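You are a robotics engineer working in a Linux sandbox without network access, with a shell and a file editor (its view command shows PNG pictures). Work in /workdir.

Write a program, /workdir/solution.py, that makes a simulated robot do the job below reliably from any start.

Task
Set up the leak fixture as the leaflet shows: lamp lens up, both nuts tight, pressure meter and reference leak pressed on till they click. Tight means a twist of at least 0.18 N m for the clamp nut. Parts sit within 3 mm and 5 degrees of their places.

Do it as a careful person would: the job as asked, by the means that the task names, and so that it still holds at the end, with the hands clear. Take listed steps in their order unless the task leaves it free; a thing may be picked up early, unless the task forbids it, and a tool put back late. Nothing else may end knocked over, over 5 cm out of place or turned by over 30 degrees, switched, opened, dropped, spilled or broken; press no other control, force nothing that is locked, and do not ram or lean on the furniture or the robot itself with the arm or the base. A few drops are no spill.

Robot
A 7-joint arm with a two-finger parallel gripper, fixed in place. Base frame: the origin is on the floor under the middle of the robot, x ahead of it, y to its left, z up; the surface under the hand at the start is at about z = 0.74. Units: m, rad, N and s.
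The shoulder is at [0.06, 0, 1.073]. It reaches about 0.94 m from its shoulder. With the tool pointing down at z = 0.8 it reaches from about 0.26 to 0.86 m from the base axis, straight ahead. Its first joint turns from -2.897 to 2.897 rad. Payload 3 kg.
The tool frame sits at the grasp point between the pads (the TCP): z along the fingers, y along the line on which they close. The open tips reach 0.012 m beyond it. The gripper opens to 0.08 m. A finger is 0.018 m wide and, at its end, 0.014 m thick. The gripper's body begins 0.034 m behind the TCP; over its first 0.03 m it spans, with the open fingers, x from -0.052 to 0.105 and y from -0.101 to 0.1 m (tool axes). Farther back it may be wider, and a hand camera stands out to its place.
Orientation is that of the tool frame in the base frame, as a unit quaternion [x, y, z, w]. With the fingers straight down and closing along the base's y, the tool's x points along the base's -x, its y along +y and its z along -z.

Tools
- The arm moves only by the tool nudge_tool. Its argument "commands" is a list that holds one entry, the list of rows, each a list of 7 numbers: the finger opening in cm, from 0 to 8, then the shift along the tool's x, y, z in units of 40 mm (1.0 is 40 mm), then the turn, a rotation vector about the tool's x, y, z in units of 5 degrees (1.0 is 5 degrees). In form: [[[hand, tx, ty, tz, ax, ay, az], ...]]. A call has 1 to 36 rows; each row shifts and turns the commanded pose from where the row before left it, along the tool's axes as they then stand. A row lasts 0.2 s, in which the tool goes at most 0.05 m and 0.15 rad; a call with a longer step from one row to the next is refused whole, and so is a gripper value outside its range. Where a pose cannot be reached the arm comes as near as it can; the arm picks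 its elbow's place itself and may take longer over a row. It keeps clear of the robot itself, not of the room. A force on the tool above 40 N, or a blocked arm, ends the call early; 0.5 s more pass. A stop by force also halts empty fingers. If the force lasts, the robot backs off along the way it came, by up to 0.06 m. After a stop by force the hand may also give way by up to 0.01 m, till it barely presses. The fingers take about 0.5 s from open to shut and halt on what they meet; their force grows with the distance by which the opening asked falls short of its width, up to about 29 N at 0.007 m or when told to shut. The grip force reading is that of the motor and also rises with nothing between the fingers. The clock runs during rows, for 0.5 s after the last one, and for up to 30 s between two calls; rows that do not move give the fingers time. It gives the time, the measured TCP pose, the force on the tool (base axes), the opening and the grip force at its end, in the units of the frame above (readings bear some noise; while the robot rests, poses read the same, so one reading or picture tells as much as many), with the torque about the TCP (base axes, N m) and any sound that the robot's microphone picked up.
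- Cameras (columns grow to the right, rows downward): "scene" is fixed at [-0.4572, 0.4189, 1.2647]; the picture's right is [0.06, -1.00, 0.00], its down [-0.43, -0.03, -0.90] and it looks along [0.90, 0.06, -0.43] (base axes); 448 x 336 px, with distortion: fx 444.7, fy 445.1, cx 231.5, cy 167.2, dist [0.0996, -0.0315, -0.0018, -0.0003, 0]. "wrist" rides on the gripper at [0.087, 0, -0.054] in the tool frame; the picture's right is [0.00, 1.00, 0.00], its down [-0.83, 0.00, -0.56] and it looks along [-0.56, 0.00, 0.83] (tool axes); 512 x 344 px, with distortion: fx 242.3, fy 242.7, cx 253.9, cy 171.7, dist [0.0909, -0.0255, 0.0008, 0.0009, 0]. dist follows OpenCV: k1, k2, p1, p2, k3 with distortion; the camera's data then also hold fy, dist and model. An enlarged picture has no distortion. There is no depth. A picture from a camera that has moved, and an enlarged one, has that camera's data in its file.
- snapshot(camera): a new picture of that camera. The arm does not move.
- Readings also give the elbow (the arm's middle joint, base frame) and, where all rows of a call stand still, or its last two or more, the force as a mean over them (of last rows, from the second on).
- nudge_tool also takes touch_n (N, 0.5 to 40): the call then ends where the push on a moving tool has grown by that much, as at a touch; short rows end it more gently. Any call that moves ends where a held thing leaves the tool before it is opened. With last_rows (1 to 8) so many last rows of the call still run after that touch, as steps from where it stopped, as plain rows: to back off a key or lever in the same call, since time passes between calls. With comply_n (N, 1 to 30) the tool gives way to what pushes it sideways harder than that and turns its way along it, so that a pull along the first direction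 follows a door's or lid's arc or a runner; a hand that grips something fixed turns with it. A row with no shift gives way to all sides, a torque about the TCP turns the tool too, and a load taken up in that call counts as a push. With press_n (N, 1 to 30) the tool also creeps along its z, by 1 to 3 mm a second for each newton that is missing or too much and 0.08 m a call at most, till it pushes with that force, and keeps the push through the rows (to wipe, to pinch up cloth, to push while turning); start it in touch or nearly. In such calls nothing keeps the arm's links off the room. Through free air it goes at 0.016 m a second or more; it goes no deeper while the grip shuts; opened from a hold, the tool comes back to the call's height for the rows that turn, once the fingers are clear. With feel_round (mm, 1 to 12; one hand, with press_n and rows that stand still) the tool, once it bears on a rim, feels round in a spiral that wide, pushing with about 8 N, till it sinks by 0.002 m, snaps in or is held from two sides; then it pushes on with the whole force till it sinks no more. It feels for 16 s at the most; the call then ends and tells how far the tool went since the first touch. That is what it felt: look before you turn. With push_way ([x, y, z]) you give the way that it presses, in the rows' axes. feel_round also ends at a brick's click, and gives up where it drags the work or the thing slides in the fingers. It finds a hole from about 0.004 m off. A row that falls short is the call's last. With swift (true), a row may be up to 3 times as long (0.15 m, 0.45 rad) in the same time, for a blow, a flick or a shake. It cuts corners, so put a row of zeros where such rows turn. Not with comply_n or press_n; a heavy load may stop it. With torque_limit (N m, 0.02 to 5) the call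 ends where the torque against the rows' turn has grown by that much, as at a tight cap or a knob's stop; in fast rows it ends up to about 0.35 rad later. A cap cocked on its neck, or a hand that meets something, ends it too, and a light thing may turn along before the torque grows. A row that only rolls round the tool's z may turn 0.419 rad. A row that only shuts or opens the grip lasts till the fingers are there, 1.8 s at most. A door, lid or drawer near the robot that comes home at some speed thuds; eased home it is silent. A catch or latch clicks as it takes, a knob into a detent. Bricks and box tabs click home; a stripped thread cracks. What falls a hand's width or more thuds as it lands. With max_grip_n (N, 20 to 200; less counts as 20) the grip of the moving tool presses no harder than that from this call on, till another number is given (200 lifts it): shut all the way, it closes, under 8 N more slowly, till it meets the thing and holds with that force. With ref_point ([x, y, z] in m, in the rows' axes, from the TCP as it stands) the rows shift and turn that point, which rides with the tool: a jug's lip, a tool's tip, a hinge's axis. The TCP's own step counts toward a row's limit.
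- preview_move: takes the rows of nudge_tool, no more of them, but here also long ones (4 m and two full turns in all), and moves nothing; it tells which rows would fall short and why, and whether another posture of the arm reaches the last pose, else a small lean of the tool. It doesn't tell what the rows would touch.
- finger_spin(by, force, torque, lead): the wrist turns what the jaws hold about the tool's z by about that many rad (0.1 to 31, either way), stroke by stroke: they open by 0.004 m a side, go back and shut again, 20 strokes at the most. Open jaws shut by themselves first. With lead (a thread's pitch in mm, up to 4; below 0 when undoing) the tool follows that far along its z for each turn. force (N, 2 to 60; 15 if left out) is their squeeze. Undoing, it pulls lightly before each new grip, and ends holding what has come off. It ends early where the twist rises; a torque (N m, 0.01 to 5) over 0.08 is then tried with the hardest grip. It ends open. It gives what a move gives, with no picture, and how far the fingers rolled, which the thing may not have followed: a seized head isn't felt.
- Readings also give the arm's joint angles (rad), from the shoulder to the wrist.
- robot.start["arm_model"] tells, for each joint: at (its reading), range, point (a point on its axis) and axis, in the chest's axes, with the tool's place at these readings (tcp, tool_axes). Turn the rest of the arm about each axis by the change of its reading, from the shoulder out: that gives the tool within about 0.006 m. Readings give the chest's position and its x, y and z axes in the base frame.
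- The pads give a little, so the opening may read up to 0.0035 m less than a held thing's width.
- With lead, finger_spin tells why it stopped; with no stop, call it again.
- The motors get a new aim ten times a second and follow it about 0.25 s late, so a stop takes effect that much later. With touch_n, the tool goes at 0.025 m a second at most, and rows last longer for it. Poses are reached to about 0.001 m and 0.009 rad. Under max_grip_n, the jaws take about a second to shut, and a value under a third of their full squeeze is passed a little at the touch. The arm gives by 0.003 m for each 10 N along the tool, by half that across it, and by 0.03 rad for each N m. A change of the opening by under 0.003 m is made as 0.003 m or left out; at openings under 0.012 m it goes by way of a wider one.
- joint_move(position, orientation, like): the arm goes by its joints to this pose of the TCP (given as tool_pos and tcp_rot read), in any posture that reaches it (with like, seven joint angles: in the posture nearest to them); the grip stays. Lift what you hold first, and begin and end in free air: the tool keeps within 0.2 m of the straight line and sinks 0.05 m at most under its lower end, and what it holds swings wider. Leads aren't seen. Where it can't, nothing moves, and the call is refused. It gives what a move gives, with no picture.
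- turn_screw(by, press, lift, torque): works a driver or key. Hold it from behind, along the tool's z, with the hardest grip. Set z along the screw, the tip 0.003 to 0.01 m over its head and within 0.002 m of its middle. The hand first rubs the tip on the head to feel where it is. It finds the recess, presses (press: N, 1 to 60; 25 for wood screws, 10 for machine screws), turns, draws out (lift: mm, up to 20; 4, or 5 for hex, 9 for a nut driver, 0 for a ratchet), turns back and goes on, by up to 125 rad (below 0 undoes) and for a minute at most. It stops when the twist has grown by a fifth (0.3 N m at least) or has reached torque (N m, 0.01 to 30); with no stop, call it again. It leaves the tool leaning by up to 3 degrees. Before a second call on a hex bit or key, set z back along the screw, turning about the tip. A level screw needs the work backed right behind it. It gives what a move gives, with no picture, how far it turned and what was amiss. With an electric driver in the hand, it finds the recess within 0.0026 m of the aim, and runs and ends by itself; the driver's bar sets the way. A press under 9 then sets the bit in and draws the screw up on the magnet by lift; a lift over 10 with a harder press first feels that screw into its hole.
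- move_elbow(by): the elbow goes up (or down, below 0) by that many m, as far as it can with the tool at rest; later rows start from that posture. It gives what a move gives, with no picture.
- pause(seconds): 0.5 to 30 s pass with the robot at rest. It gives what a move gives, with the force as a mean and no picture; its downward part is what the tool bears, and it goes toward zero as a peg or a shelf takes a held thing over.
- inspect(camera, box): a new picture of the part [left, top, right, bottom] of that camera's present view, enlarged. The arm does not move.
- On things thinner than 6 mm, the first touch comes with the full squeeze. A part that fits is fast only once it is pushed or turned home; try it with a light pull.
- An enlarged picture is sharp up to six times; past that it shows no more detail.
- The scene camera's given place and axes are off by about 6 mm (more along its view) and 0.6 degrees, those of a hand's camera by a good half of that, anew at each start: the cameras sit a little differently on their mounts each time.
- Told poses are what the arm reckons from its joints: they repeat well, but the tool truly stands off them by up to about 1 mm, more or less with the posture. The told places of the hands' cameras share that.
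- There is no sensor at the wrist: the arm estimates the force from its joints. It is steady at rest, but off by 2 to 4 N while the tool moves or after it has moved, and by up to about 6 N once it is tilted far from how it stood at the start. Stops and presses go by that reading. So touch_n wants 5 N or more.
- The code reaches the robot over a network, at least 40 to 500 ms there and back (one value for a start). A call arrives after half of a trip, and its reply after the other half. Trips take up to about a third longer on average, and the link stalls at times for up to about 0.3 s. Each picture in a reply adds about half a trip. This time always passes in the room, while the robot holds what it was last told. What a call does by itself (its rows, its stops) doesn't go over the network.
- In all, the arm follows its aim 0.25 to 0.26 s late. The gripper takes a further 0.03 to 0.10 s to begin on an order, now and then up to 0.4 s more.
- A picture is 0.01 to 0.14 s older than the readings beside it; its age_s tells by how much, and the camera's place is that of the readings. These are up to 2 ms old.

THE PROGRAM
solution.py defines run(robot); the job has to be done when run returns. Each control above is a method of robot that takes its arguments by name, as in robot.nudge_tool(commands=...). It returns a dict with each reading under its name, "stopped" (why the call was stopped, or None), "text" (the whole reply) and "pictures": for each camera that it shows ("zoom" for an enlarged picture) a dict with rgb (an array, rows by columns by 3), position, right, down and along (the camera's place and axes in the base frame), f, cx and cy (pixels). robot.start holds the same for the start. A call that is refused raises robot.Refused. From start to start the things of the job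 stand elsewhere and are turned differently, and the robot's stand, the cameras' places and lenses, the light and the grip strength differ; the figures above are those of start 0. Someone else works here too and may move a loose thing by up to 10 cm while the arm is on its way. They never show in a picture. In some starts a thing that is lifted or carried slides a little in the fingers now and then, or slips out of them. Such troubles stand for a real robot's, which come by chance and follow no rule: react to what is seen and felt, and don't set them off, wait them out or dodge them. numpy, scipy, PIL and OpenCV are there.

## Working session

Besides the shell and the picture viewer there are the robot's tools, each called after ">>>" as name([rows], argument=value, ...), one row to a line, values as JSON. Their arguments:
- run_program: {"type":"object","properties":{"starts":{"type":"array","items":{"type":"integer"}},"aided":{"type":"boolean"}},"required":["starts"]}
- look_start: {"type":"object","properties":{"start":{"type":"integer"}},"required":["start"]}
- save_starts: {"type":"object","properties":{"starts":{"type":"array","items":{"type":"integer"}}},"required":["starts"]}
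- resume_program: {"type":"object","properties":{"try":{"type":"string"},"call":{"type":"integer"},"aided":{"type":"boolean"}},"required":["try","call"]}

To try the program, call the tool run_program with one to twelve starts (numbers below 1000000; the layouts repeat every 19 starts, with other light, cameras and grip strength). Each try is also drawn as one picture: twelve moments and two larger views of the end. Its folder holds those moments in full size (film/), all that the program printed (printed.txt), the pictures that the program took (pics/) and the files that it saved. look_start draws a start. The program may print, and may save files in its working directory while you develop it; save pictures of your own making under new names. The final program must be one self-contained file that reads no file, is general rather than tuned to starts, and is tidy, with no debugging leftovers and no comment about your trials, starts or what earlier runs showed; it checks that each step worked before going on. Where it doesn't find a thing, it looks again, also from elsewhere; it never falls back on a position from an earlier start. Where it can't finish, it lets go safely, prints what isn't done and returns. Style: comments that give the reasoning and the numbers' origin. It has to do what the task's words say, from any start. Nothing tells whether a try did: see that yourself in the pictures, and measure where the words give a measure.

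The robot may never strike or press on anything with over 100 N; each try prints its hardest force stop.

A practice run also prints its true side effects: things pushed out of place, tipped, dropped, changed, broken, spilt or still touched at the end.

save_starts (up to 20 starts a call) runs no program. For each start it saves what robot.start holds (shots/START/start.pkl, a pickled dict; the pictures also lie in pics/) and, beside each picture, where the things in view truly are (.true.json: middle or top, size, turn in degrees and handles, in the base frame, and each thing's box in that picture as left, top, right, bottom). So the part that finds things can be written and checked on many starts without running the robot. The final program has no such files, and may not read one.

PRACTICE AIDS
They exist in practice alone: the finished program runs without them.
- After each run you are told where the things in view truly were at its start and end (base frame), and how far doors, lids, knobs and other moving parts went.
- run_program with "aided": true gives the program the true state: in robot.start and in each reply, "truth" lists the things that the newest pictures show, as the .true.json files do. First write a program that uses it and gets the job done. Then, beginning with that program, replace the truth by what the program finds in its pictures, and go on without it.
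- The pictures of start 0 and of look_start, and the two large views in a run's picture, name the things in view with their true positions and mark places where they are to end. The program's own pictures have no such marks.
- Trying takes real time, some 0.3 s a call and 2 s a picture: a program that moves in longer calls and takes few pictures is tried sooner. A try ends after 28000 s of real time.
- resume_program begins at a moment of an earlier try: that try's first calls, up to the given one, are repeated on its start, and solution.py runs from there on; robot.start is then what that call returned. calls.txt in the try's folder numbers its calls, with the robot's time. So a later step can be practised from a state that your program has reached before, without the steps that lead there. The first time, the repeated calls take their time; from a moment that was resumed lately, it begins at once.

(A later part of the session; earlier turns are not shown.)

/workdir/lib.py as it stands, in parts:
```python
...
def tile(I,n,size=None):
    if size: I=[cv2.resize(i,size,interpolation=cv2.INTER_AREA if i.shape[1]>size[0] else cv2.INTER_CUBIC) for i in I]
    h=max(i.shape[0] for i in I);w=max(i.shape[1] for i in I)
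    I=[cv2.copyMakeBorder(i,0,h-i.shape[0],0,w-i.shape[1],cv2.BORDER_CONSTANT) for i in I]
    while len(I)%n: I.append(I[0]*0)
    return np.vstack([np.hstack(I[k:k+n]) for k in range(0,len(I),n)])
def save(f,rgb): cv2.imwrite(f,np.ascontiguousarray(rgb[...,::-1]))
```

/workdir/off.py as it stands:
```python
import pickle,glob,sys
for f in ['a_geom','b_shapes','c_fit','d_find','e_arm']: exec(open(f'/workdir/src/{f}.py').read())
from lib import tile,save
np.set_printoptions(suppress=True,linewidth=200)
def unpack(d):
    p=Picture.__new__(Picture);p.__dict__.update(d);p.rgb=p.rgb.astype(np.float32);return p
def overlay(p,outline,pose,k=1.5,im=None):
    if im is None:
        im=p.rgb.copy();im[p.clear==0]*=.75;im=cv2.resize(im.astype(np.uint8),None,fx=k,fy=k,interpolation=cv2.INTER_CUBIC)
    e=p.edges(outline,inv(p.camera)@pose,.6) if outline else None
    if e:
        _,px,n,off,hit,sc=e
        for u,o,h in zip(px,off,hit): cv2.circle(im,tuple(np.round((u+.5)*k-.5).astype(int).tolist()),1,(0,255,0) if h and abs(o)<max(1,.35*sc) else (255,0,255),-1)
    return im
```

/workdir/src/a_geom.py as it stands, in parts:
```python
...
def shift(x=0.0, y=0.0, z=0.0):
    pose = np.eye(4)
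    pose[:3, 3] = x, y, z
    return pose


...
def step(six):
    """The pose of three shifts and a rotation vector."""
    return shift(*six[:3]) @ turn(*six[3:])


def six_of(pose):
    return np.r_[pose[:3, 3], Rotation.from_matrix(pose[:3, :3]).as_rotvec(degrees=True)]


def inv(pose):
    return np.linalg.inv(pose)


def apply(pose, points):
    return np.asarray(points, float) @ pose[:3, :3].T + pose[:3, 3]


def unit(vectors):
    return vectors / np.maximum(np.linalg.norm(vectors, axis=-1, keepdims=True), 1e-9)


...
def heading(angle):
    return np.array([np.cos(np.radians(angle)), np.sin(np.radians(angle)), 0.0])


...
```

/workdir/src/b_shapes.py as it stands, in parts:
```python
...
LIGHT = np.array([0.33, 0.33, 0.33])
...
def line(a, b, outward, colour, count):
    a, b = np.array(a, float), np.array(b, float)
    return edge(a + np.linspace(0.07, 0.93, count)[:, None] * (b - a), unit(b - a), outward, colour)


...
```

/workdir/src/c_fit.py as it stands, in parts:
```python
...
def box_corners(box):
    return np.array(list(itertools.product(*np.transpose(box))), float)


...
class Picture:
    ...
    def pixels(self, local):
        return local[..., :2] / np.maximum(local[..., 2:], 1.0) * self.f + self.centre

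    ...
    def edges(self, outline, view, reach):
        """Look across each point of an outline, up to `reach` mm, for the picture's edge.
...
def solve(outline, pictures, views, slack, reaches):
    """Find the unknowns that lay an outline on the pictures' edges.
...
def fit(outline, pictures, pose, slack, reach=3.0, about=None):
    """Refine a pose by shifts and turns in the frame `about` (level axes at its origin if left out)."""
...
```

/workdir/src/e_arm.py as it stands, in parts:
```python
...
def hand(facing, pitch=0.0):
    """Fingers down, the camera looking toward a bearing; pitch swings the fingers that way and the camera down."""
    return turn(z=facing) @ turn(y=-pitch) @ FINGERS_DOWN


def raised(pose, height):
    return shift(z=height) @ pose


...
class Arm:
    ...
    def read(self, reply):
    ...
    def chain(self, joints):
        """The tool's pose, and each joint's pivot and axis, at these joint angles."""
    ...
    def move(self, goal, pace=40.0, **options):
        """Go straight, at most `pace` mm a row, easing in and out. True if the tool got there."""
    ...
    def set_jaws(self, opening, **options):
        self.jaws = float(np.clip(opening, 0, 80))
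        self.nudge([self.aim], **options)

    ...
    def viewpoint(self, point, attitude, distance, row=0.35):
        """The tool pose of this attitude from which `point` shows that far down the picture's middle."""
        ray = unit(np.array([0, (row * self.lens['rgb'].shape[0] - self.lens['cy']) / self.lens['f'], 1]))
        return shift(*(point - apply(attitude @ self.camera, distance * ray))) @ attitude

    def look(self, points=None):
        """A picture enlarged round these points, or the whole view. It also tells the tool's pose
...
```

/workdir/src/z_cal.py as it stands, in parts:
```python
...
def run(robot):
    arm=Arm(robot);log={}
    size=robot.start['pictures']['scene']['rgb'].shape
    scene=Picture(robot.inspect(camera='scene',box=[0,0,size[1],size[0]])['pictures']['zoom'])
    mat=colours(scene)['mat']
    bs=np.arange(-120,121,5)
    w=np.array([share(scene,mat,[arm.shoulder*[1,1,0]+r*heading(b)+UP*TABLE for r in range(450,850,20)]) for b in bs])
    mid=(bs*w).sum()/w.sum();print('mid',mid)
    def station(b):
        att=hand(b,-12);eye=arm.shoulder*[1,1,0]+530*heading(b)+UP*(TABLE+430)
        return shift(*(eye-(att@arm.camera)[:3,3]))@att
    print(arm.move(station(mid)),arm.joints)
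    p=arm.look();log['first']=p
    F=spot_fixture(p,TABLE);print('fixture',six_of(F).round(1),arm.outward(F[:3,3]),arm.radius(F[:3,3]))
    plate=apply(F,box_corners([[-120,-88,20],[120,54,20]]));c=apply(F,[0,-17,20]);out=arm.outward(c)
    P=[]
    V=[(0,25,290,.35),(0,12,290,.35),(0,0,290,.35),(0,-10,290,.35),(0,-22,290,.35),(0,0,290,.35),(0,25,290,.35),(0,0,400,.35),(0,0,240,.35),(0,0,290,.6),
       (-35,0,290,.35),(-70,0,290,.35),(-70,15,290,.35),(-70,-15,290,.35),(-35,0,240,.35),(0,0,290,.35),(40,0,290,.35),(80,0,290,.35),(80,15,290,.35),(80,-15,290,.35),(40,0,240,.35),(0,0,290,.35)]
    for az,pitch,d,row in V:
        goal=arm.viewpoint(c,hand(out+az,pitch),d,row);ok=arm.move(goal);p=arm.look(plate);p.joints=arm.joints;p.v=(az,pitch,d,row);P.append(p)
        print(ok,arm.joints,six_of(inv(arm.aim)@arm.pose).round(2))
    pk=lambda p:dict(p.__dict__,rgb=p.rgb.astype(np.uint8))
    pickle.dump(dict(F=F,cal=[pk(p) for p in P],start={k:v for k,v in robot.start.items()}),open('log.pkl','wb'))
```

View /workdir/tmp/a.png

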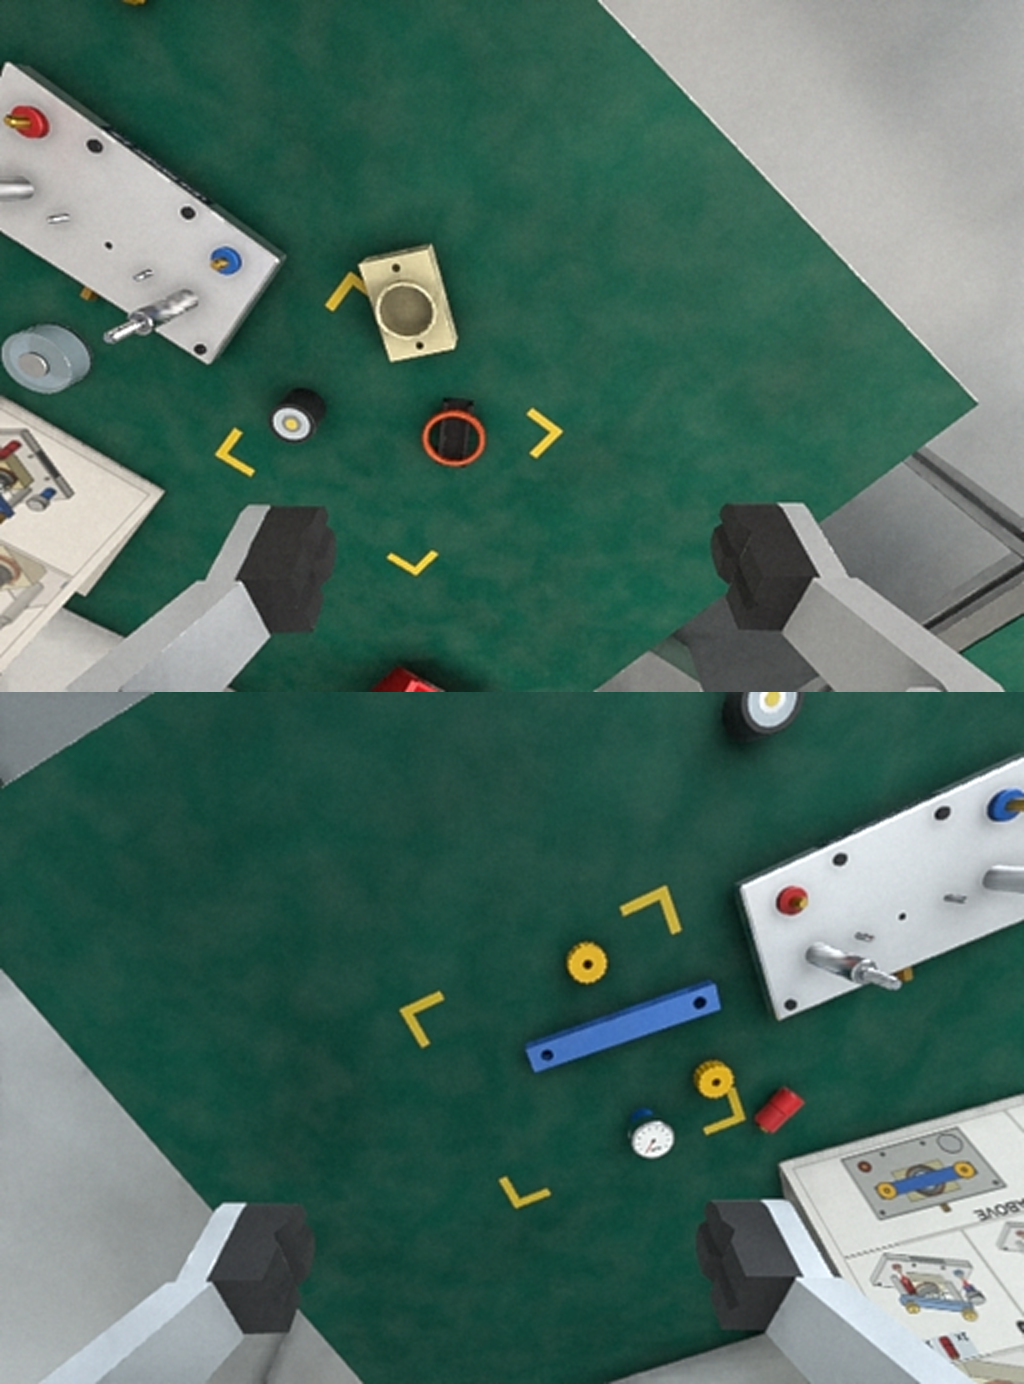

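```bash
cd /workdir
python3 - <<'E'
s=open('src/z_cal.py').read()
a=s.index('    V=[');b=s.index('    pk=')
s=s[:a]+'''    Q=[]
    arm.move(raised(shift(*(-250*heading(out)))@shift(*c)@hand(out),120))
    for o in (80,50,20,5):
        arm.set_jaws(o);robot.pause(seconds=.5)
        for b in ([[-9,-o/2-30,-36],[9,o/2+30,14]],[[-9,-o/2-30,-36],[9,-o/2,14]],[[-9,o/2,-36],[9,o/2+30,14]]):
            p=arm.look(apply(arm.pose,box_corners(b)));p.joints=arm.joints;Q.append(p)
        print(arm.reply['text'])
    arm.set_jaws(80)
    V=[(0,25,290,.35),(0,0,290,.35),(0,-15,290,.35),(0,0,400,.35),(0,0,240,.35),(0,0,290,.6),
       (-70,0,290,.35),(-70,15,290,.35),(-70,-15,290,.35),(80,0,290,.35),(80,15,290,.35),(80,-15,290,.35)]
    for az,pitch,d,row in V:
        goal=arm.viewpoint(c,hand(out+az,pitch),d,row);ok=arm.move(goal);p=arm.look(plate);p.joints=arm.joints;p.v=(az,pitch,d,row);P.append(p)
'''+s[b:].replace('dict(F=F,','dict(F=F,fingers=[pk(p) for p in Q],')
open('src/z_cal2.py','w').write(s)
E
cat src/a_geom.py src/b_shapes.py src/c_fit.py src/d_find.py src/e_arm.py src/z_cal2.py > solution.py
```

```text
(no output)
```

>>> run_program(starts=[12,3,9,5])

```text
start 12: the program ran to its end; ended at 59 s after 49 calls; force stops 0; side effects: none; picture: runs/009_start12/film.png
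truly, at the start (base frame, m): nylon nest middle [0.237, 0.509, 0.758], turned -103.0 degrees; seal ring middle [0.303, 0.826, 0.755], turned 138.0 degrees; deck lamp middle [0.416, 0.324, 0.757], turned 111.0 degrees; test bell middle [0.332, 0.619, 0.755], turned 64.0 degrees; clamp bar middle [0.672, 0.335, 0.747], turned 130.0 degrees; pressure meter middle [0.754, 0.398, 0.759], turned 131.0 degrees; reference leak middle [0.699, 0.512, 0.751], turned -12.0 degrees; clamp nut middle [0.627, 0.282, 0.75], turned 141.0 degrees; clamp nut middle [0.688, 0.436, 0.75], turned 68.0 degrees
truly, at the end (base frame, m): nylon nest middle [0.237, 0.509, 0.758], turned -103.0 degrees; seal ring middle [0.303, 0.826, 0.755], turned 138.0 degrees; deck lamp middle [0.416, 0.324, 0.757], turned 111.0 degrees; test bell middle [0.332, 0.619, 0.755], turned 64.0 degrees; clamp bar middle [0.672, 0.335, 0.747], turned 130.0 degrees; pressure meter middle [0.754, 0.398, 0.759], turned 131.0 degrees; reference leak middle [0.699, 0.512, 0.751], turned -12.0 degrees; clamp nut middle [0.627, 0.282, 0.75], turned 141.0 degrees; clamp nut middle [0.688, 0.436, 0.75], turned 68.0 degrees; leaflet middle [0.696, 0.775, 0.873], turned -51.0 degrees; seal rest middle [0.303, 0.826, 0.746], turned 48.0 degrees
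mid 43.288043478260875
True [ 0.737  0.29   0.021  1.573 -0.005  1.489  0.003]
fixture [510.7 501.1 740.8   0.    0.  -44.6] 48.049354186902434 674.0631727487009
clock: 7.5
tool_pos: [0.332, 0.3021, 0.8813]
tcp_rot: [-0.407, 0.913, -0.002, 0.0]
force: [0.3, -1.7, -1.7]
mean force: [0.31, -1.66, -1.69]
torque: [0.23, 0.02, 0.08]
opening: 0.0802
grip_force: 0.1
joint angles: [0.754, -0.04, 0.086, 2.705, 0.002, 0.478, -0.002]
elbow: [0.106, 0.0533, 1.392]
joints allow a turn about the tool's z of: [2.094, -3.665]
chest position: [0.0001, -0.0002, 1.073]
chest axes: [[1.0, 0.0, 0.0], [0.0, 1.0, 0.0], [0.0, 0.0, 1.0]]
clock: 11.8
tool_pos: [0.332, 0.3022, 0.8813]
tcp_rot: [-0.407, 0.913, -0.002, 0.0]
force: [0.3, -1.6, -1.7]
mean force: [0.29, -1.66, -1.69]
torque: [0.23, 0.01, 0.08]
opening: 0.0502
grip_force: 0.0
joint angles: [0.754, -0.04, 0.086, 2.705, 0.002, 0.478, -0.002]
elbow: [0.106, 0.0533, 1.392]
joints allow a turn about the tool's z of: [2.094, -3.665]
chest position: [0.0001, -0.0002, 1.073]
chest axes: [[1.0, 0.0, 0.0], [0.0, 1.0, 0.0], [0.0, 0.0, 1.0]]
clock: 16.1
tool_pos: [0.332, 0.3021, 0.8813]
tcp_rot: [-0.407, 0.913, -0.002, 0.0]
force: [0.3, -1.7, -1.7]
mean force: [0.31, -1.66, -1.69]
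torque: [0.24, 0.01, 0.08]
opening: 0.0201
grip_force: 0.0
joint angles: [0.754, -0.04, 0.086, 2.705, 0.002, 0.478, -0.002]
elbow: [0.106, 0.0533, 1.392]
joints allow a turn about the tool's z of: [2.094, -3.665]
chest position: [0.0001, -0.0002, 1.073]
chest axes: [[1.0, 0.0, 0.0], [0.0, 1.0, 0.0], [0.0, 0.0, 1.0]]
clock: 20.4
tool_pos: [0.3321, 0.3021, 0.8813]
tcp_rot: [-0.407, 0.913, -0.002, 0.0]
force: [0.3, -1.7, -1.7]
mean force: [0.32, -1.67, -1.66]
torque: [0.24, 0.0, 0.08]
opening: 0.0042
grip_force: 0.0
joint angles: [0.754, -0.04, 0.086, 2.705, 0.002, 0.478, -0.002]
elbow: [0.106, 0.0533, 1.392]
joints allow a turn about the tool's z of: [2.094, -3.665]
chest position: [0.0001, -0.0002, 1.073]
chest axes: [[1.0, 0.0, 0.0], [0.0, 1.0, 0.0], [0.0, 0.0, 1.0]]

start 3: the program ran to its end; ended at 66 s after 49 calls; force stops 0; side effects: none; picture: runs/009_start3/film.png
truly, at the start (base frame, m): nylon nest middle [0.435, 0.562, 0.758], turned 105.0 degrees; seal ring middle [0.341, 0.476, 0.755], turned 159.0 degrees; deck lamp middle [0.638, 0.524, 0.757], turned 95.0 degrees; test bell middle [0.342, 0.7, 0.755], turned -1.0 degrees; clamp bar middle [0.448, 0.191, 0.747], turned -113.0 degrees; pressure meter middle [0.708, 0.251, 0.759], turned -64.0 degrees; reference leak middle [0.776, 0.021, 0.751], turned 136.0 degrees; clamp nut middle [0.695, 0.471, 0.75], turned -168.0 degrees; clamp nut middle [0.779, 0.228, 0.75], turned 172.0 degrees; seal rest middle [0.341, 0.476, 0.746], turned 69.0 degrees
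truly, at the end (base frame, m): nylon nest middle [0.435, 0.562, 0.758], turned 105.0 degrees; seal ring middle [0.341, 0.476, 0.755], turned 159.0 degrees; deck lamp middle [0.638, 0.524, 0.757], turned 95.0 degrees; test bell middle [0.342, 0.7, 0.755], turned -1.0 degrees; clamp bar middle [0.448, 0.191, 0.747], turned -113.0 degrees; pressure meter middle [0.708, 0.251, 0.759], turned -64.0 degrees; reference leak middle [0.776, 0.021, 0.751], turned 136.0 degrees; clamp nut middle [0.695, 0.471, 0.75], turned -168.0 degrees; clamp nut middle [0.779, 0.228, 0.75], turned 172.0 degrees; seal rest middle [0.341, 0.476, 0.746], turned 69.0 degrees; leaflet middle [0.811, 0.655, 0.873], turned -45.0 degrees
mid 47.05202312138728
True [ 0.848  0.288 -0.031  1.576  0.007  1.489 -0.005]
fixture [614.3 401.9 739.7   0.    0.  -44.8] 35.95348907037759 684.5697747297199
clock: 8.3
tool_pos: [0.399, 0.2438, 0.8802]
tcp_rot: [-0.305, 0.952, -0.001, 0.001]
force: [-0.4, -0.6, 0.3]
mean force: [-0.44, -0.55, 0.26]
torque: [0.05, 0.09, -0.1]
opening: 0.0799
grip_force: 0.0
joint angles: [0.728, -0.01, -0.105, 2.674, -0.005, 0.476, 0.007]
elbow: [0.1251, 0.0462, 1.39]
joints allow a turn about the tool's z of: [1.92, -3.491]
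chest position: [0.0001, 0.0, 1.0731]
chest axes: [[1.0, 0.0, 0.0], [0.0, 1.0, 0.0], [0.0, 0.0, 1.0]]
clock: 13.2
tool_pos: [0.399, 0.2438, 0.8802]
tcp_rot: [-0.305, 0.952, -0.001, 0.001]
force: [-0.4, -0.5, 0.3]
mean force: [-0.44, -0.54, 0.24]
torque: [0.05, 0.09, -0.1]
opening: 0.05
grip_force: 0.1
joint angles: [0.728, -0.01, -0.105, 2.674, -0.005, 0.476, 0.007]
elbow: [0.1251, 0.0462, 1.39]
joints allow a turn about the tool's z of: [1.92, -3.491]
chest position: [0.0001, 0.0, 1.0731]
chest axes: [[1.0, 0.0, 0.0], [0.0, 1.0, 0.0], [0.0, 0.0, 1.0]]
clock: 18.1
tool_pos: [0.399, 0.2438, 0.8802]
tcp_rot: [-0.305, 0.952, -0.001, 0.001]
force: [-0.5, -0.5, 0.2]
mean force: [-0.42, -0.52, 0.24]
torque: [0.04, 0.08, -0.11]
opening: 0.02
grip_force: 0.1
joint angles: [0.728, -0.01, -0.105, 2.674, -0.005, 0.476, 0.007]
elbow: [0.1251, 0.0462, 1.39]
joints allow a turn about the tool's z of: [1.92, -3.491]
chest position: [0.0001, 0.0, 1.0731]
chest axes: [[1.0, 0.0, 0.0], [0.0, 1.0, 0.0], [0.0, 0.0, 1.0]]
clock: 23.0
tool_pos: [0.399, 0.2438, 0.8802]
tcp_rot: [-0.305, 0.952, -0.001, 0.001]
force: [-0.5, -0.4, 0.2]
mean force: [-0.4, -0.55, 0.17]
torque: [0.02, 0.09, -0.11]
opening: 0.0041
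grip_force: 0.1
joint angles: [0.728, -0.01, -0.105, 2.674, -0.005, 0.476, 0.007]
elbow: [0.1251, 0.0462, 1.39]
joints allow a turn about the tool's z of: [1.92, -3.491]
chest position: [0.0001, 0.0, 1.0731]
chest axes: [[1.0, 0.0, 0.0], [0.0, 1.0, 0.0], [0.0, 0.0, 1.0]]

start 9: the program ran to its end; ended at 42 s after 49 calls; force stops 0; side effects: none; picture: runs/009_start9/film.png
truly, at the start (base frame, m): nylon nest middle [0.2, 0.648, 0.758], turned -83.0 degrees; seal ring middle [0.18, 0.784, 0.755], turned 167.0 degrees; deck lamp middle [0.321, 0.746, 0.757], turned 149.0 degrees; test bell middle [0.533, 0.671, 0.755], turned -103.0 degrees; clamp bar middle [0.679, 0.237, 0.747], turned -116.0 degrees; pressure meter middle [0.518, 0.33, 0.759], turned 40.0 degrees; reference leak middle [0.618, 0.383, 0.751], turned 59.0 degrees; clamp nut middle [0.457, 0.299, 0.75], turned 175.0 degrees; clamp nut middle [0.36, 0.398, 0.75], turned -97.0 degrees
truly, at the end (base frame, m): nylon nest middle [0.2, 0.648, 0.758], turned -83.0 degrees; seal ring middle [0.18, 0.784, 0.755], turned 167.0 degrees; deck lamp middle [0.321, 0.746, 0.757], turned 149.0 degrees; test bell middle [0.533, 0.671, 0.755], turned -103.0 degrees; clamp bar middle [0.679, 0.237, 0.747], turned -116.0 degrees; pressure meter middle [0.518, 0.33, 0.759], turned 40.0 degrees; reference leak middle [0.618, 0.383, 0.751], turned 59.0 degrees; clamp nut middle [0.457, 0.299, 0.75], turned 175.0 degrees; clamp nut middle [0.36, 0.398, 0.75], turned -97.0 degrees; leaflet middle [0.703, 0.745, 0.873], turned -46.0 degrees; seal rest middle [0.18, 0.784, 0.746], turned 77.0 degrees
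mid 39.756493506493506
True [ 0.852  0.293 -0.185  1.571  0.054  1.491 -0.035]
fixture [435.3 579.  737.7   0.    0.  -44.7] 57.04853886435919 689.9669953610351
clock: 6.2
tool_pos: [0.289, 0.3564, 0.8777]
tcp_rot: [-0.48, 0.878, 0.0, -0.001]
force: [1.1, -0.1, 0.9]
mean force: [1.03, -0.16, 0.92]
torque: [0.18, 0.16, -0.04]
opening: 0.0799
grip_force: 0.1
joint angles: [0.993, 0.012, 0.007, 2.651, 0.0, 0.482, 0.0]
elbow: [0.1072, 0.0729, 1.3881]
joints allow a turn about the tool's z of: [1.92, -3.491]
chest position: [0.0, -0.0, 1.0729]
chest axes: [[1.0, 0.0, 0.0], [0.0, 1.0, 0.0], [0.0, 0.0, 1.0]]
clock: 8.5
tool_pos: [0.289, 0.3564, 0.8777]
tcp_rot: [-0.48, 0.878, 0.0, -0.001]
force: [1.1, -0.2, 0.9]
mean force: [1.07, -0.21, 0.95]
torque: [0.2, 0.16, -0.05]
opening: 0.0499
grip_force: 0.1
joint angles: [0.993, 0.012, 0.007, 2.651, 0.0, 0.482, 0.0]
elbow: [0.1072, 0.0729, 1.3881]
joints allow a turn about the tool's z of: [1.92, -3.491]
chest position: [0.0, -0.0, 1.0729]
chest axes: [[1.0, 0.0, 0.0], [0.0, 1.0, 0.0], [0.0, 0.0, 1.0]]
clock: 10.8
tool_pos: [0.289, 0.3564, 0.8777]
tcp_rot: [-0.48, 0.878, 0.0, -0.001]
force: [1.1, -0.2, 0.9]
mean force: [1.05, -0.17, 0.98]
torque: [0.18, 0.16, -0.04]
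opening: 0.0199
grip_force: 0.0
joint angles: [0.993, 0.012, 0.007, 2.651, 0.0, 0.482, 0.0]
elbow: [0.1072, 0.0729, 1.3881]
joints allow a turn about the tool's z of: [1.92, -3.491]
chest position: [0.0, -0.0, 1.0729]
chest axes: [[1.0, 0.0, 0.0], [0.0, 1.0, 0.0], [0.0, 0.0, 1.0]]
clock: 13.1
tool_pos: [0.289, 0.3564, 0.8777]
tcp_rot: [-0.48, 0.878, 0.0, -0.001]
force: [1.0, -0.1, 1.0]
mean force: [1.02, -0.16, 0.96]
torque: [0.18, 0.16, -0.04]
opening: 0.0041
grip_force: 0.1
joint angles: [0.993, 0.012, 0.007, 2.651, 0.0, 0.482, 0.0]
elbow: [0.1072, 0.0729, 1.3881]
joints allow a turn about the tool's z of: [1.92, -3.491]
chest position: [0.0, -0.0, 1.0729]
chest axes: [[1.0, 0.0, 0.0], [0.0, 1.0, 0.0], [0.0, 0.0, 1.0]]

start 5: the program ran to its end; ended at 44 s after 49 calls; force stops 0; side effects: none; picture: runs/009_start5/film.png
truly, at the start (base frame, m): nylon nest middle [0.477, 0.686, 0.758], turned -26.0 degrees; seal ring middle [0.273, 0.516, 0.755], turned 108.0 degrees; deck lamp middle [0.422, 0.542, 0.757], turned 156.0 degrees; test bell middle [0.61, 0.566, 0.755], turned -77.0 degrees; clamp bar middle [0.804, 0.37, 0.747], turned -65.0 degrees; pressure meter middle [0.631, 0.207, 0.759], turned 153.0 degrees; reference leak middle [0.793, 0.055, 0.751], turned 177.0 degrees; clamp nut middle [0.715, 0.231, 0.75], turned 0.0 degrees; clamp nut middle [0.698, 0.485, 0.75], turned -120.0 degrees; seal rest middle [0.273, 0.516, 0.746], turned 18.0 degrees
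truly, at the end (base frame, m): nylon nest middle [0.477, 0.686, 0.758], turned -26.0 degrees; seal ring middle [0.273, 0.516, 0.755], turned 108.0 degrees; deck lamp middle [0.422, 0.542, 0.757], turned 156.0 degrees; test bell middle [0.61, 0.566, 0.755], turned -77.0 degrees; clamp bar middle [0.804, 0.37, 0.747], turned -65.0 degrees; pressure meter middle [0.631, 0.207, 0.759], turned 153.0 degrees; reference leak middle [0.793, 0.055, 0.751], turned 177.0 degrees; clamp nut middle [0.715, 0.231, 0.75], turned 0.0 degrees; clamp nut middle [0.698, 0.485, 0.75], turned -120.0 degrees; leaflet middle [0.822, 0.632, 0.873], turned -51.0 degrees; seal rest middle [0.273, 0.516, 0.746], turned 18.0 degrees
mid 36.54069767441862
True [ 0.705  0.29  -0.077  1.574  0.019  1.487 -0.014]
fixture [576.7 427.3 740.5   0.    0.  -45. ] 39.58069863584243 670.4331205147885
clock: 6.0
tool_pos: [0.3715, 0.2563, 0.8806]
tcp_rot: [-0.336, 0.942, -0.003, -0.002]
force: [-0.8, -0.2, 0.3]
mean force: [-0.84, -0.19, 0.35]
torque: [0.06, 0.02, 0.06]
opening: 0.08
grip_force: 0.1
joint angles: [0.714, -0.045, -0.026, 2.714, -0.009, 0.476, 0.009]
elbow: [0.113, 0.0428, 1.3921]
joints allow a turn about the tool's z of: [2.094, -3.665]
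chest position: [0.0, 0.0001, 1.0729]
chest axes: [[1.0, 0.0, 0.0], [0.0, 1.0, 0.0], [0.0, 0.0, 1.0]]
clock: 8.7
tool_pos: [0.3714, 0.2561, 0.8806]
tcp_rot: [-0.336, 0.942, 0.002, 0.001]
force: [-0.1, -0.3, -0.4]
mean force: [-0.27, -0.25, -0.13]
torque: [0.06, 0.09, 0.07]
opening: 0.0499
grip_force: 0.1
joint angles: [0.714, -0.047, -0.026, 2.719, 0.0, 0.466, 0.002]
elbow: [0.1119, 0.0419, 1.3929]
joints allow a turn about the tool's z of: [2.094, -3.665]
chest position: [0.0, 0.0001, 1.0729]
chest axes: [[1.0, 0.0, 0.0], [0.0, 1.0, 0.0], [0.0, 0.0, 1.0]]
clock: 11.4
tool_pos: [0.3714, 0.2561, 0.8806]
tcp_rot: [-0.336, 0.942, 0.002, 0.001]
force: [-0.1, -0.3, -0.3]
mean force: [-0.08, -0.29, -0.37]
torque: [0.06, 0.1, 0.07]
opening: 0.0199
grip_force: 0.0
joint angles: [0.714, -0.047, -0.026, 2.719, 0.0, 0.466, 0.002]
elbow: [0.1119, 0.0419, 1.3929]
joints allow a turn about the tool's z of: [2.094, -3.665]
chest position: [0.0, 0.0001, 1.0729]
chest axes: [[1.0, 0.0, 0.0], [0.0, 1.0, 0.0], [0.0, 0.0, 1.0]]
clock: 14.1
tool_pos: [0.3714, 0.2561, 0.8806]
tcp_rot: [-0.336, 0.942, 0.002, 0.001]
force: [-0.1, -0.2, -0.4]
mean force: [-0.09, -0.3, -0.38]
torque: [0.07, 0.1, 0.06]
opening: 0.0039
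grip_force: 0.0
joint angles: [0.714, -0.047, -0.026, 2.719, 0.0, 0.466, 0.002]
elbow: [0.1119, 0.0419, 1.3929]
joints allow a turn about the tool's z of: [2.094, -3.665]
chest position: [0.0, 0.0001, 1.0729]
chest axes: [[1.0, 0.0, 0.0], [0.0, 1.0, 0.0], [0.0, 0.0, 1.0]]
```

```bash
cd /workdir && python3 - <<'E'
exec(open('/workdir/off.py').read())
L=pickle.load(open('runs/009_start9/log.pkl','rb'));L2=pickle.load(open('runs/009_start5/log.pkl','rb'))
Q=[unpack(d) for d in L['fingers']];R=[unpack(d) for d in L2['fingers']]
g=lambda x:(255*(x.rgb/255)**.6).astype(np.uint8)
save('tmp/a.png',tile([g(Q[1]),g(Q[2]),g(Q[6]),g(Q[7]),g(Q[9]),g(R[6])],2))
E
```

```text
(no output)
```

View /workdir/tmp/a.png

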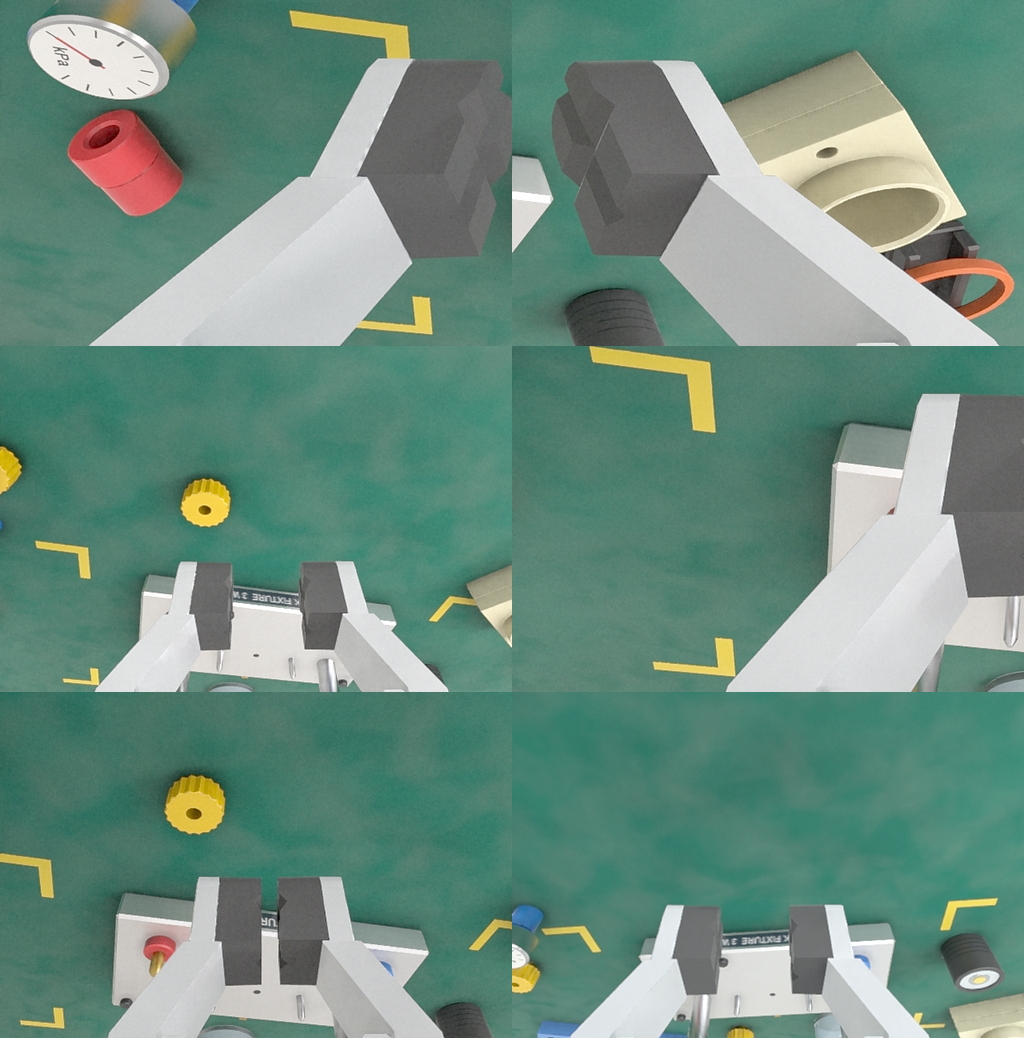

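```bash
cd /workdir && cat > tmp/c3.py <<'E'
exec(open('/workdir/off.py').read())
from scipy.optimize import least_squares
import types
D={}
for st in (12,3,9,5):
    L=pickle.load(open(f'/workdir/runs/009_start{st}/log.pkl','rb'));F=L['F']
    arm=Arm(types.SimpleNamespace(start=L['start']))
    P=[unpack(d) for d in L['cal']]
    if st in (12,3): P+=[unpack(d) for d in pickle.load(open(f'/workdir/runs/008_start{st}/log.pkl','rb'))['cal']]
    V=[]
    for p in P:
        f,s=fit(fixture_outline,[p],F,[8,8,5,0,0,1],7.)
        f,s=fit(fixture_outline,[p],f,[5,5,5,0,0,1],2.)
        f6,s6=fit(fixture_outline,[p],f,[5,5,5,2,2,2],1.)
        f6,s6=fit(fixture_outline,[p],f6,[5,5,5,2,2,2],1.)
        V.append(inv(p.camera)@f6)
    W=np.array([.2,.2,.25,.15,.15,.05])
    def res(x):
        out=[]
        for p,v in zip(P,V):
            T0=arm.chain(p.joints)[0];T1=arm.chain(p.joints+np.radians(np.r_[0,x[12:17],0]))[0]
            cam=T1@inv(T0)@p.told@step(x[:6])
            out.append(six_of(inv(F@step(x[6:12]))@cam@v)/W)
        return np.r_[np.ravel(out),x[12:]/.3,x[9:11]/.02]
    s=least_squares(res,np.zeros(17));C=np.linalg.inv(s.jac.T@s.jac)
    print(st,s.x.round(2),round(s.cost,1),six_of(F@step(s.x[6:12])).round(2));print('  sd',np.sqrt(np.diag(C)).round(2))
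    Q=[unpack(d) for d in L['fingers']]
    camt=np.mean([six_of(inv(p.tool)@p.told) for p in Q[7:]+P[:1]],0)
    print('  told cam',camt.round(2))
    D[st]=dict(mount=step(s.x[:6]),cam=step(camt),Q=L['fingers'])
pickle.dump(D,open('tmp/fing.pkl','wb'))
Q=[unpack(d) for d in D[9]['Q']]
save('tmp/a.png',tile([(255*(Q[k].rgb/255)**.6).astype(np.uint8) for k in (1,2,7,8)],2))
E
python3 tmp/c3.py
```

```text
12 [ 0.91 -1.95  0.07 -0.02  0.26  0.37 -8.83 -0.39 -0.28  0.    0.01 -0.32 -0.06  0.07  0.04  0.48 -0.04] 48.1 [504.15 507.04 740.52   0.01   0.01 -44.91]
  sd [0.19 0.2  0.24 0.03 0.04 0.06 0.51 0.25 0.51 0.02 0.02 0.08 0.05 0.04 0.05 0.01 0.04]
  told cam [ 86.83  -0.21 -52.99 -26.87 -26.82  87.09]
3 [-0.16 -0.78 -0.87  0.26 -0.03  0.31 -0.77 -3.14 -0.36  0.01 -0.   -0.1   0.08  0.07 -0.04 -0.03 -0.05] 42.1 [611.49 400.25 739.32   0.01  -0.01 -44.94]
  sd [0.2  0.2  0.24 0.03 0.04 0.06 0.47 0.25 0.5  0.02 0.02 0.07 0.05 0.04 0.05 0.01 0.04]
  told cam [ 85.99  -0.02 -53.13 -26.9  -26.83  87.06]
9 [-2.43 -1.73 -1.16  0.16 -0.02  0.32  1.84 -3.09  1.19 -0.01  0.01 -0.32 -0.05 -0.02  0.17  0.03 -0.05] 20.9 [434.42 575.48 738.84  -0.01   0.01 -45.03]
  sd [0.31 0.3  0.36 0.05 0.07 0.09 0.73 0.39 0.74 0.02 0.02 0.11 0.07 0.06 0.08 0.02 0.06]
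  told cam [ 86.68   0.12 -53.16 -26.72 -26.79  87.1 ]
5 [ 3.91 -1.87  0.03 -0.61  0.1   0.28 -6.18  4.86 -0.38 -0.    0.   -0.07  0.04  0.09 -0.12  0.01  0.05] 16.6 [575.78 435.08 740.15   0.     0.   -45.08]
  sd [0.3  0.3  0.37 0.04 0.07 0.09 0.85 0.4  0.77 0.02 0.02 0.12 0.08 0.07 0.08 0.02 0.06]
  told cam [ 86.86  -0.21 -53.11 -26.84 -26.75  87.01]
```

View /workdir/tmp/a.png

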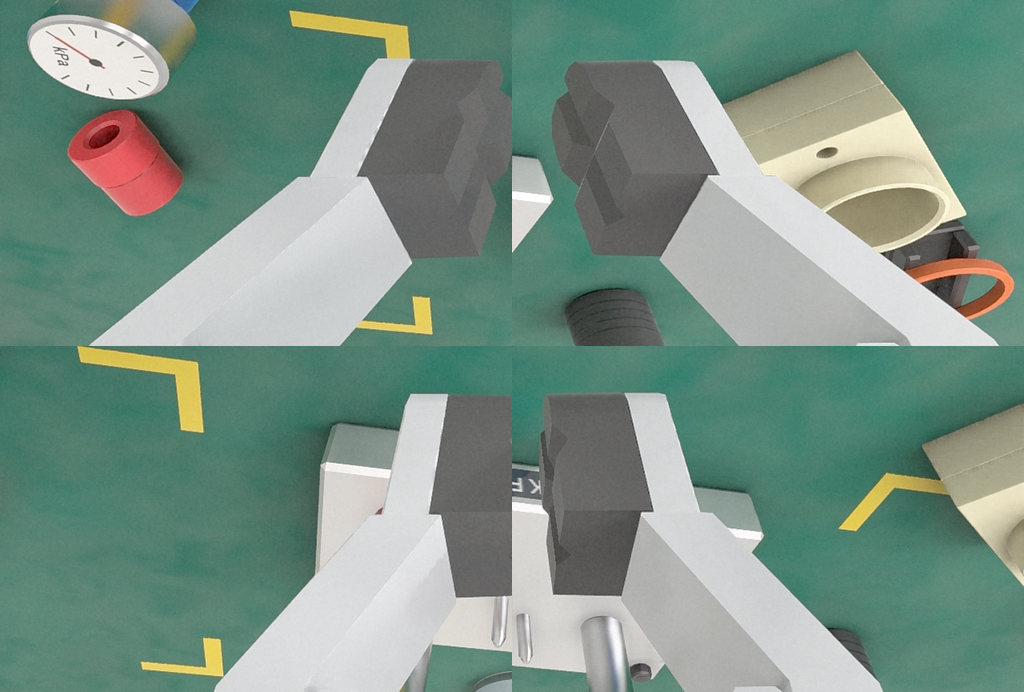

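```bash
cd /workdir && cat > tmp/c4.py <<'E'
exec(open('/workdir/off.py').read())
from scipy.optimize import least_squares
D=pickle.load(open('tmp/fing.pkl','rb'))
for st in D: D[st]['Q']=[unpack(d) for d in D[st]['Q']]
Q=D[9]['Q'];cam=D[9]['cam']@D[9]['mount']
def ray(p,uv):
    d=cam[:3,:3]@np.r_[(np.array(uv)-p.centre)/p.f,1];return d
def org(p,s): return cam[:3,3]-[0,s*p.opening/2,0]
def edge3(s,a,b,A,B):
    # line a-b in the wide picture, A-B in the narrow one
    p,q=(Q[1],Q[7]) if s<0 else (Q[2],Q[8])
    n=np.cross(ray(q,A),ray(q,B));out=[]
    for u in (a,b):
        d=ray(p,u);out.append(org(p,s)+d*((org(q,s)-org(p,s))@n)/(d@n))
    return np.array(out)
E={}
E['B-']=(-1,edge3(-1,(414,60),(358,175),(447,49),(431,167)),(0,1,0),1)
E['C-']=(-1,edge3(-1,(370,67),(310,177),(406,57),(384,168)),(0,-1,0),1)
E['D-']=(-1,edge3(-1,(367,177),(412,262),(441,169),(456,256)),(0,1,0),1)
E['F-']=(-1,edge3(-1,(300,177),(92,344),(370,169),(215,341)),(0,-1,0),1)
E['G-']=(-1,edge3(-1,(412,262),(333,344),(456,256),(389,344)),(0,1,0),1)
E['B+']=(1,edge3(1,(140,62),(204,175),(113,48),(142,166)),(0,-1,0),1)
E['C+']=(1,edge3(1,(182,62),(252,177),(153,48),(187,167)),(0,1,0),1)
E['D+']=(1,edge3(1,(198,176),(149,259),(130,167),(110,254)),(0,-1,0),1)
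E['F+']=(1,edge3(1,(263,177),(484,344),(200,168),(368,344)),(0,1,0),1)
E['G+']=(1,edge3(1,(149,259),(232,344),(110,254),(177,344)),(0,-1,0),1)
for s,k in ((-1,'-'),(1,'+')):
    b=E['B'+k][1][0]
    E['A'+k]=(s,np.array([b+[0,s*.3,0],b+[0,s*3.8,0]]),(0,0,1),1)
    E['H'+k]=(s,np.array([b-[0,s*.5,0],b-[0,s*7,0]]),(0,0,1),-1)
    d=E['D'+k][1][1]
    E['E'+k]=(s,np.array([[-8.7,s*2,-6],[-8.7,s*8,-6]]),(-1,0,0),-1)
for k,v in E.items(): print(k,v[1].round(1).tolist())
names=list(E);sts=list(D)
def ends(k,x):
    s,e,o,c=E[k];t=unit(e[1]-e[0]);u=unit(np.cross(t,[.3,.1,.9]));v=np.cross(t,u)
    return e+x.reshape(2,2)@np.array([u,v])
x=np.zeros(4*len(names)+6*len(sts))
def camof(j,x): return D[sts[j]]['cam']@D[sts[j]]['mount']@step(x[4*len(names)+6*j:][:6])
for reach in (1.2,.8,.5,.3,.3):
    M=[]
    for j,st in enumerate(sts):
        for p in D[st]['Q']:
            p.clear[:]=1
            for i,k in enumerate(names):
                s,_,o,c=E[k];e=ends(k,x[4*i:4*i+4]);view=inv(camof(j,x))@shift(y=s*p.opening/2)
                rows=line(e[0],e[1],o,LIGHT*c,10)
                r=p.edges(lambda eye:rows,view,reach)
                if r is None: continue
                pts,px,n,off,hit,sc=r
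                t=(pts-e[0])@(e[1]-e[0])/np.sum((e[1]-e[0])**2)
                if hit.sum(): M.append((j,p,i,t[hit],(px+n*off[:,None])[hit],n[hit],sc))
    def res(x):
        cams=[inv(camof(j,x)) for j in range(len(sts))];es=[ends(k,x[4*i:4*i+4]) for i,k in enumerate(names)]
        out=[]
        for j,p,i,t,px,n,sc in M:
            e=es[i];X=e[0]+t[:,None]*(e[1]-e[0])+[0,E[names[i]][0]*p.opening/2,0]
            out.append(np.sum((p.pixels(apply(cams[j],X))-px)*n,1)/sc/.1)
        return out
    pri=np.r_[np.full(4*len(names),1.),np.tile([.3,.3,.3,.05,.05,.08],len(sts))]
    for it in range(2):
        r=np.concatenate(res(x));J=np.stack([(np.concatenate(res(x+1e-3*v))-r)/1e-3 for v in np.eye(len(x))],1) if it==0 else J
        w=.3/(1+(r/(reach*3))**2)
        x=x-np.linalg.solve(J.T@(J*w[:,None])+np.diag(pri**-2),J.T@(r*w)+x/pri**2)
    print(reach,len(r),np.median(abs(r))*.1)
R=res(x)
for i,k in enumerate(names):
    r=np.concatenate([r for r,m in zip(R,M) if m[2]==i]);print(k,ends(k,x[4*i:4*i+4]).round(2).tolist(),len(r),(np.median(abs(r))*.1).round(3))
print(x[4*len(names):].reshape(-1,6).round(2))
pickle.dump({k:(E[k][0],ends(k,x[4*i:4*i+4]),E[k][2],E[k][3]) for i,k in enumerate(names)},open('tmp/fedges.pkl','wb'))
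E
python3 tmp/c4.py
```

```text
B- [[7.3, -9.6, 11.8], [8.9, -8.8, -4.5]]
C- [[7.9, -14.2, 10.3], [9.2, -13.7, -5.0]]
D- [[8.9, -7.7, -4.8], [-9.4, -7.9, -4.6]]
F- [[8.3, -15.4, -4.4], [9.9, -24.9, -21.2]]
G- [[-9.2, -7.8, -4.7], [-10.7, -13.9, -12.9]]
B+ [[6.8, 10.1, 12.1], [7.4, 10.1, -3.7]]
C+ [[8.0, 14.7, 11.2], [8.4, 14.6, -4.6]]
D+ [[8.9, 8.4, -4.8], [-9.3, 8.6, -4.5]]
F+ [[8.1, 16.1, -4.4], [10.3, 25.1, -21.8]]
G+ [[-8.9, 8.3, -4.8], [-9.7, 13.9, -13.7]]
A- [[7.3, -9.9, 11.8], [7.3, -13.4, 11.8]]
H- [[7.3, -9.1, 11.8], [7.3, -2.6, 11.8]]
E- [[-8.7, -2.0, -6.0], [-8.7, -8.0, -6.0]]
A+ [[6.8, 10.4, 12.1], [6.8, 13.9, 12.1]]
H+ [[6.8, 9.6, 12.1], [6.8, 3.1, 12.1]]
E+ [[-8.7, 2.0, -6.0], [-8.7, 8.0, -6.0]]
1.2 4376 0.05684114156526603
0.8 4693 0.03758197750129659
0.5 4675 0.0370789693895951
0.3 4660 0.03589255420659037
0.3 4657 0.03574957764613472
B- [[8.25, -9.3, 11.93], [8.45, -9.17, -4.61]] 319 0.034
C- [[8.2, -14.28, 10.31], [8.8, -14.0, -5.01]] 320 0.062
D- [[8.89, -7.86, -5.16], [-9.4, -7.84, -5.2]] 320 0.031
F- [[8.77, -14.91, -4.59], [9.92, -24.78, -21.23]] 311 0.046
G- [[-9.41, -7.59, -4.85], [-10.23, -12.83, -13.83]] 266 0.033
B+ [[7.92, 9.59, 12.16], [8.43, 9.54, -3.69]] 311 0.068
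C+ [[8.06, 14.42, 11.18], [8.31, 14.51, -4.65]] 310 0.03
D+ [[8.9, 8.12, -5.14], [-9.31, 8.13, -5.03]] 320 0.05
F+ [[8.36, 15.52, -4.67], [9.91, 25.33, -21.81]] 307 0.023
G+ [[-9.55, 7.99, -4.92], [-10.4, 13.28, -14.08]] 233 0.061
A- [[6.99, -9.85, 11.7], [6.95, -13.35, 11.76]] 320 0.019
H- [[6.91, -9.05, 11.41], [6.8, -2.55, 11.4]] 122 0.05
E- [[-8.16, -2.0, -5.18], [-8.22, -8.0, -5.31]] 240 0.02
A+ [[6.5, 10.42, 12.04], [6.34, 13.92, 12.12]] 320 0.021
H+ [[6.5, 9.62, 11.75], [6.49, 3.12, 11.66]] 320 0.056
E+ [[-8.12, 2.0, -5.2], [-8.27, 8.0, -5.27]] 318 0.023
[[ 0.09 -0.15  0.23  0.01 -0.02 -0.08]
 [ 0.13 -0.63 -0.14  0.03 -0.05 -0.03]
 [-0.18  0.44 -0.12 -0.04  0.05 -0.01]
 [ 0.15  0.28  0.27 -0.   -0.03 -0.07]]
```

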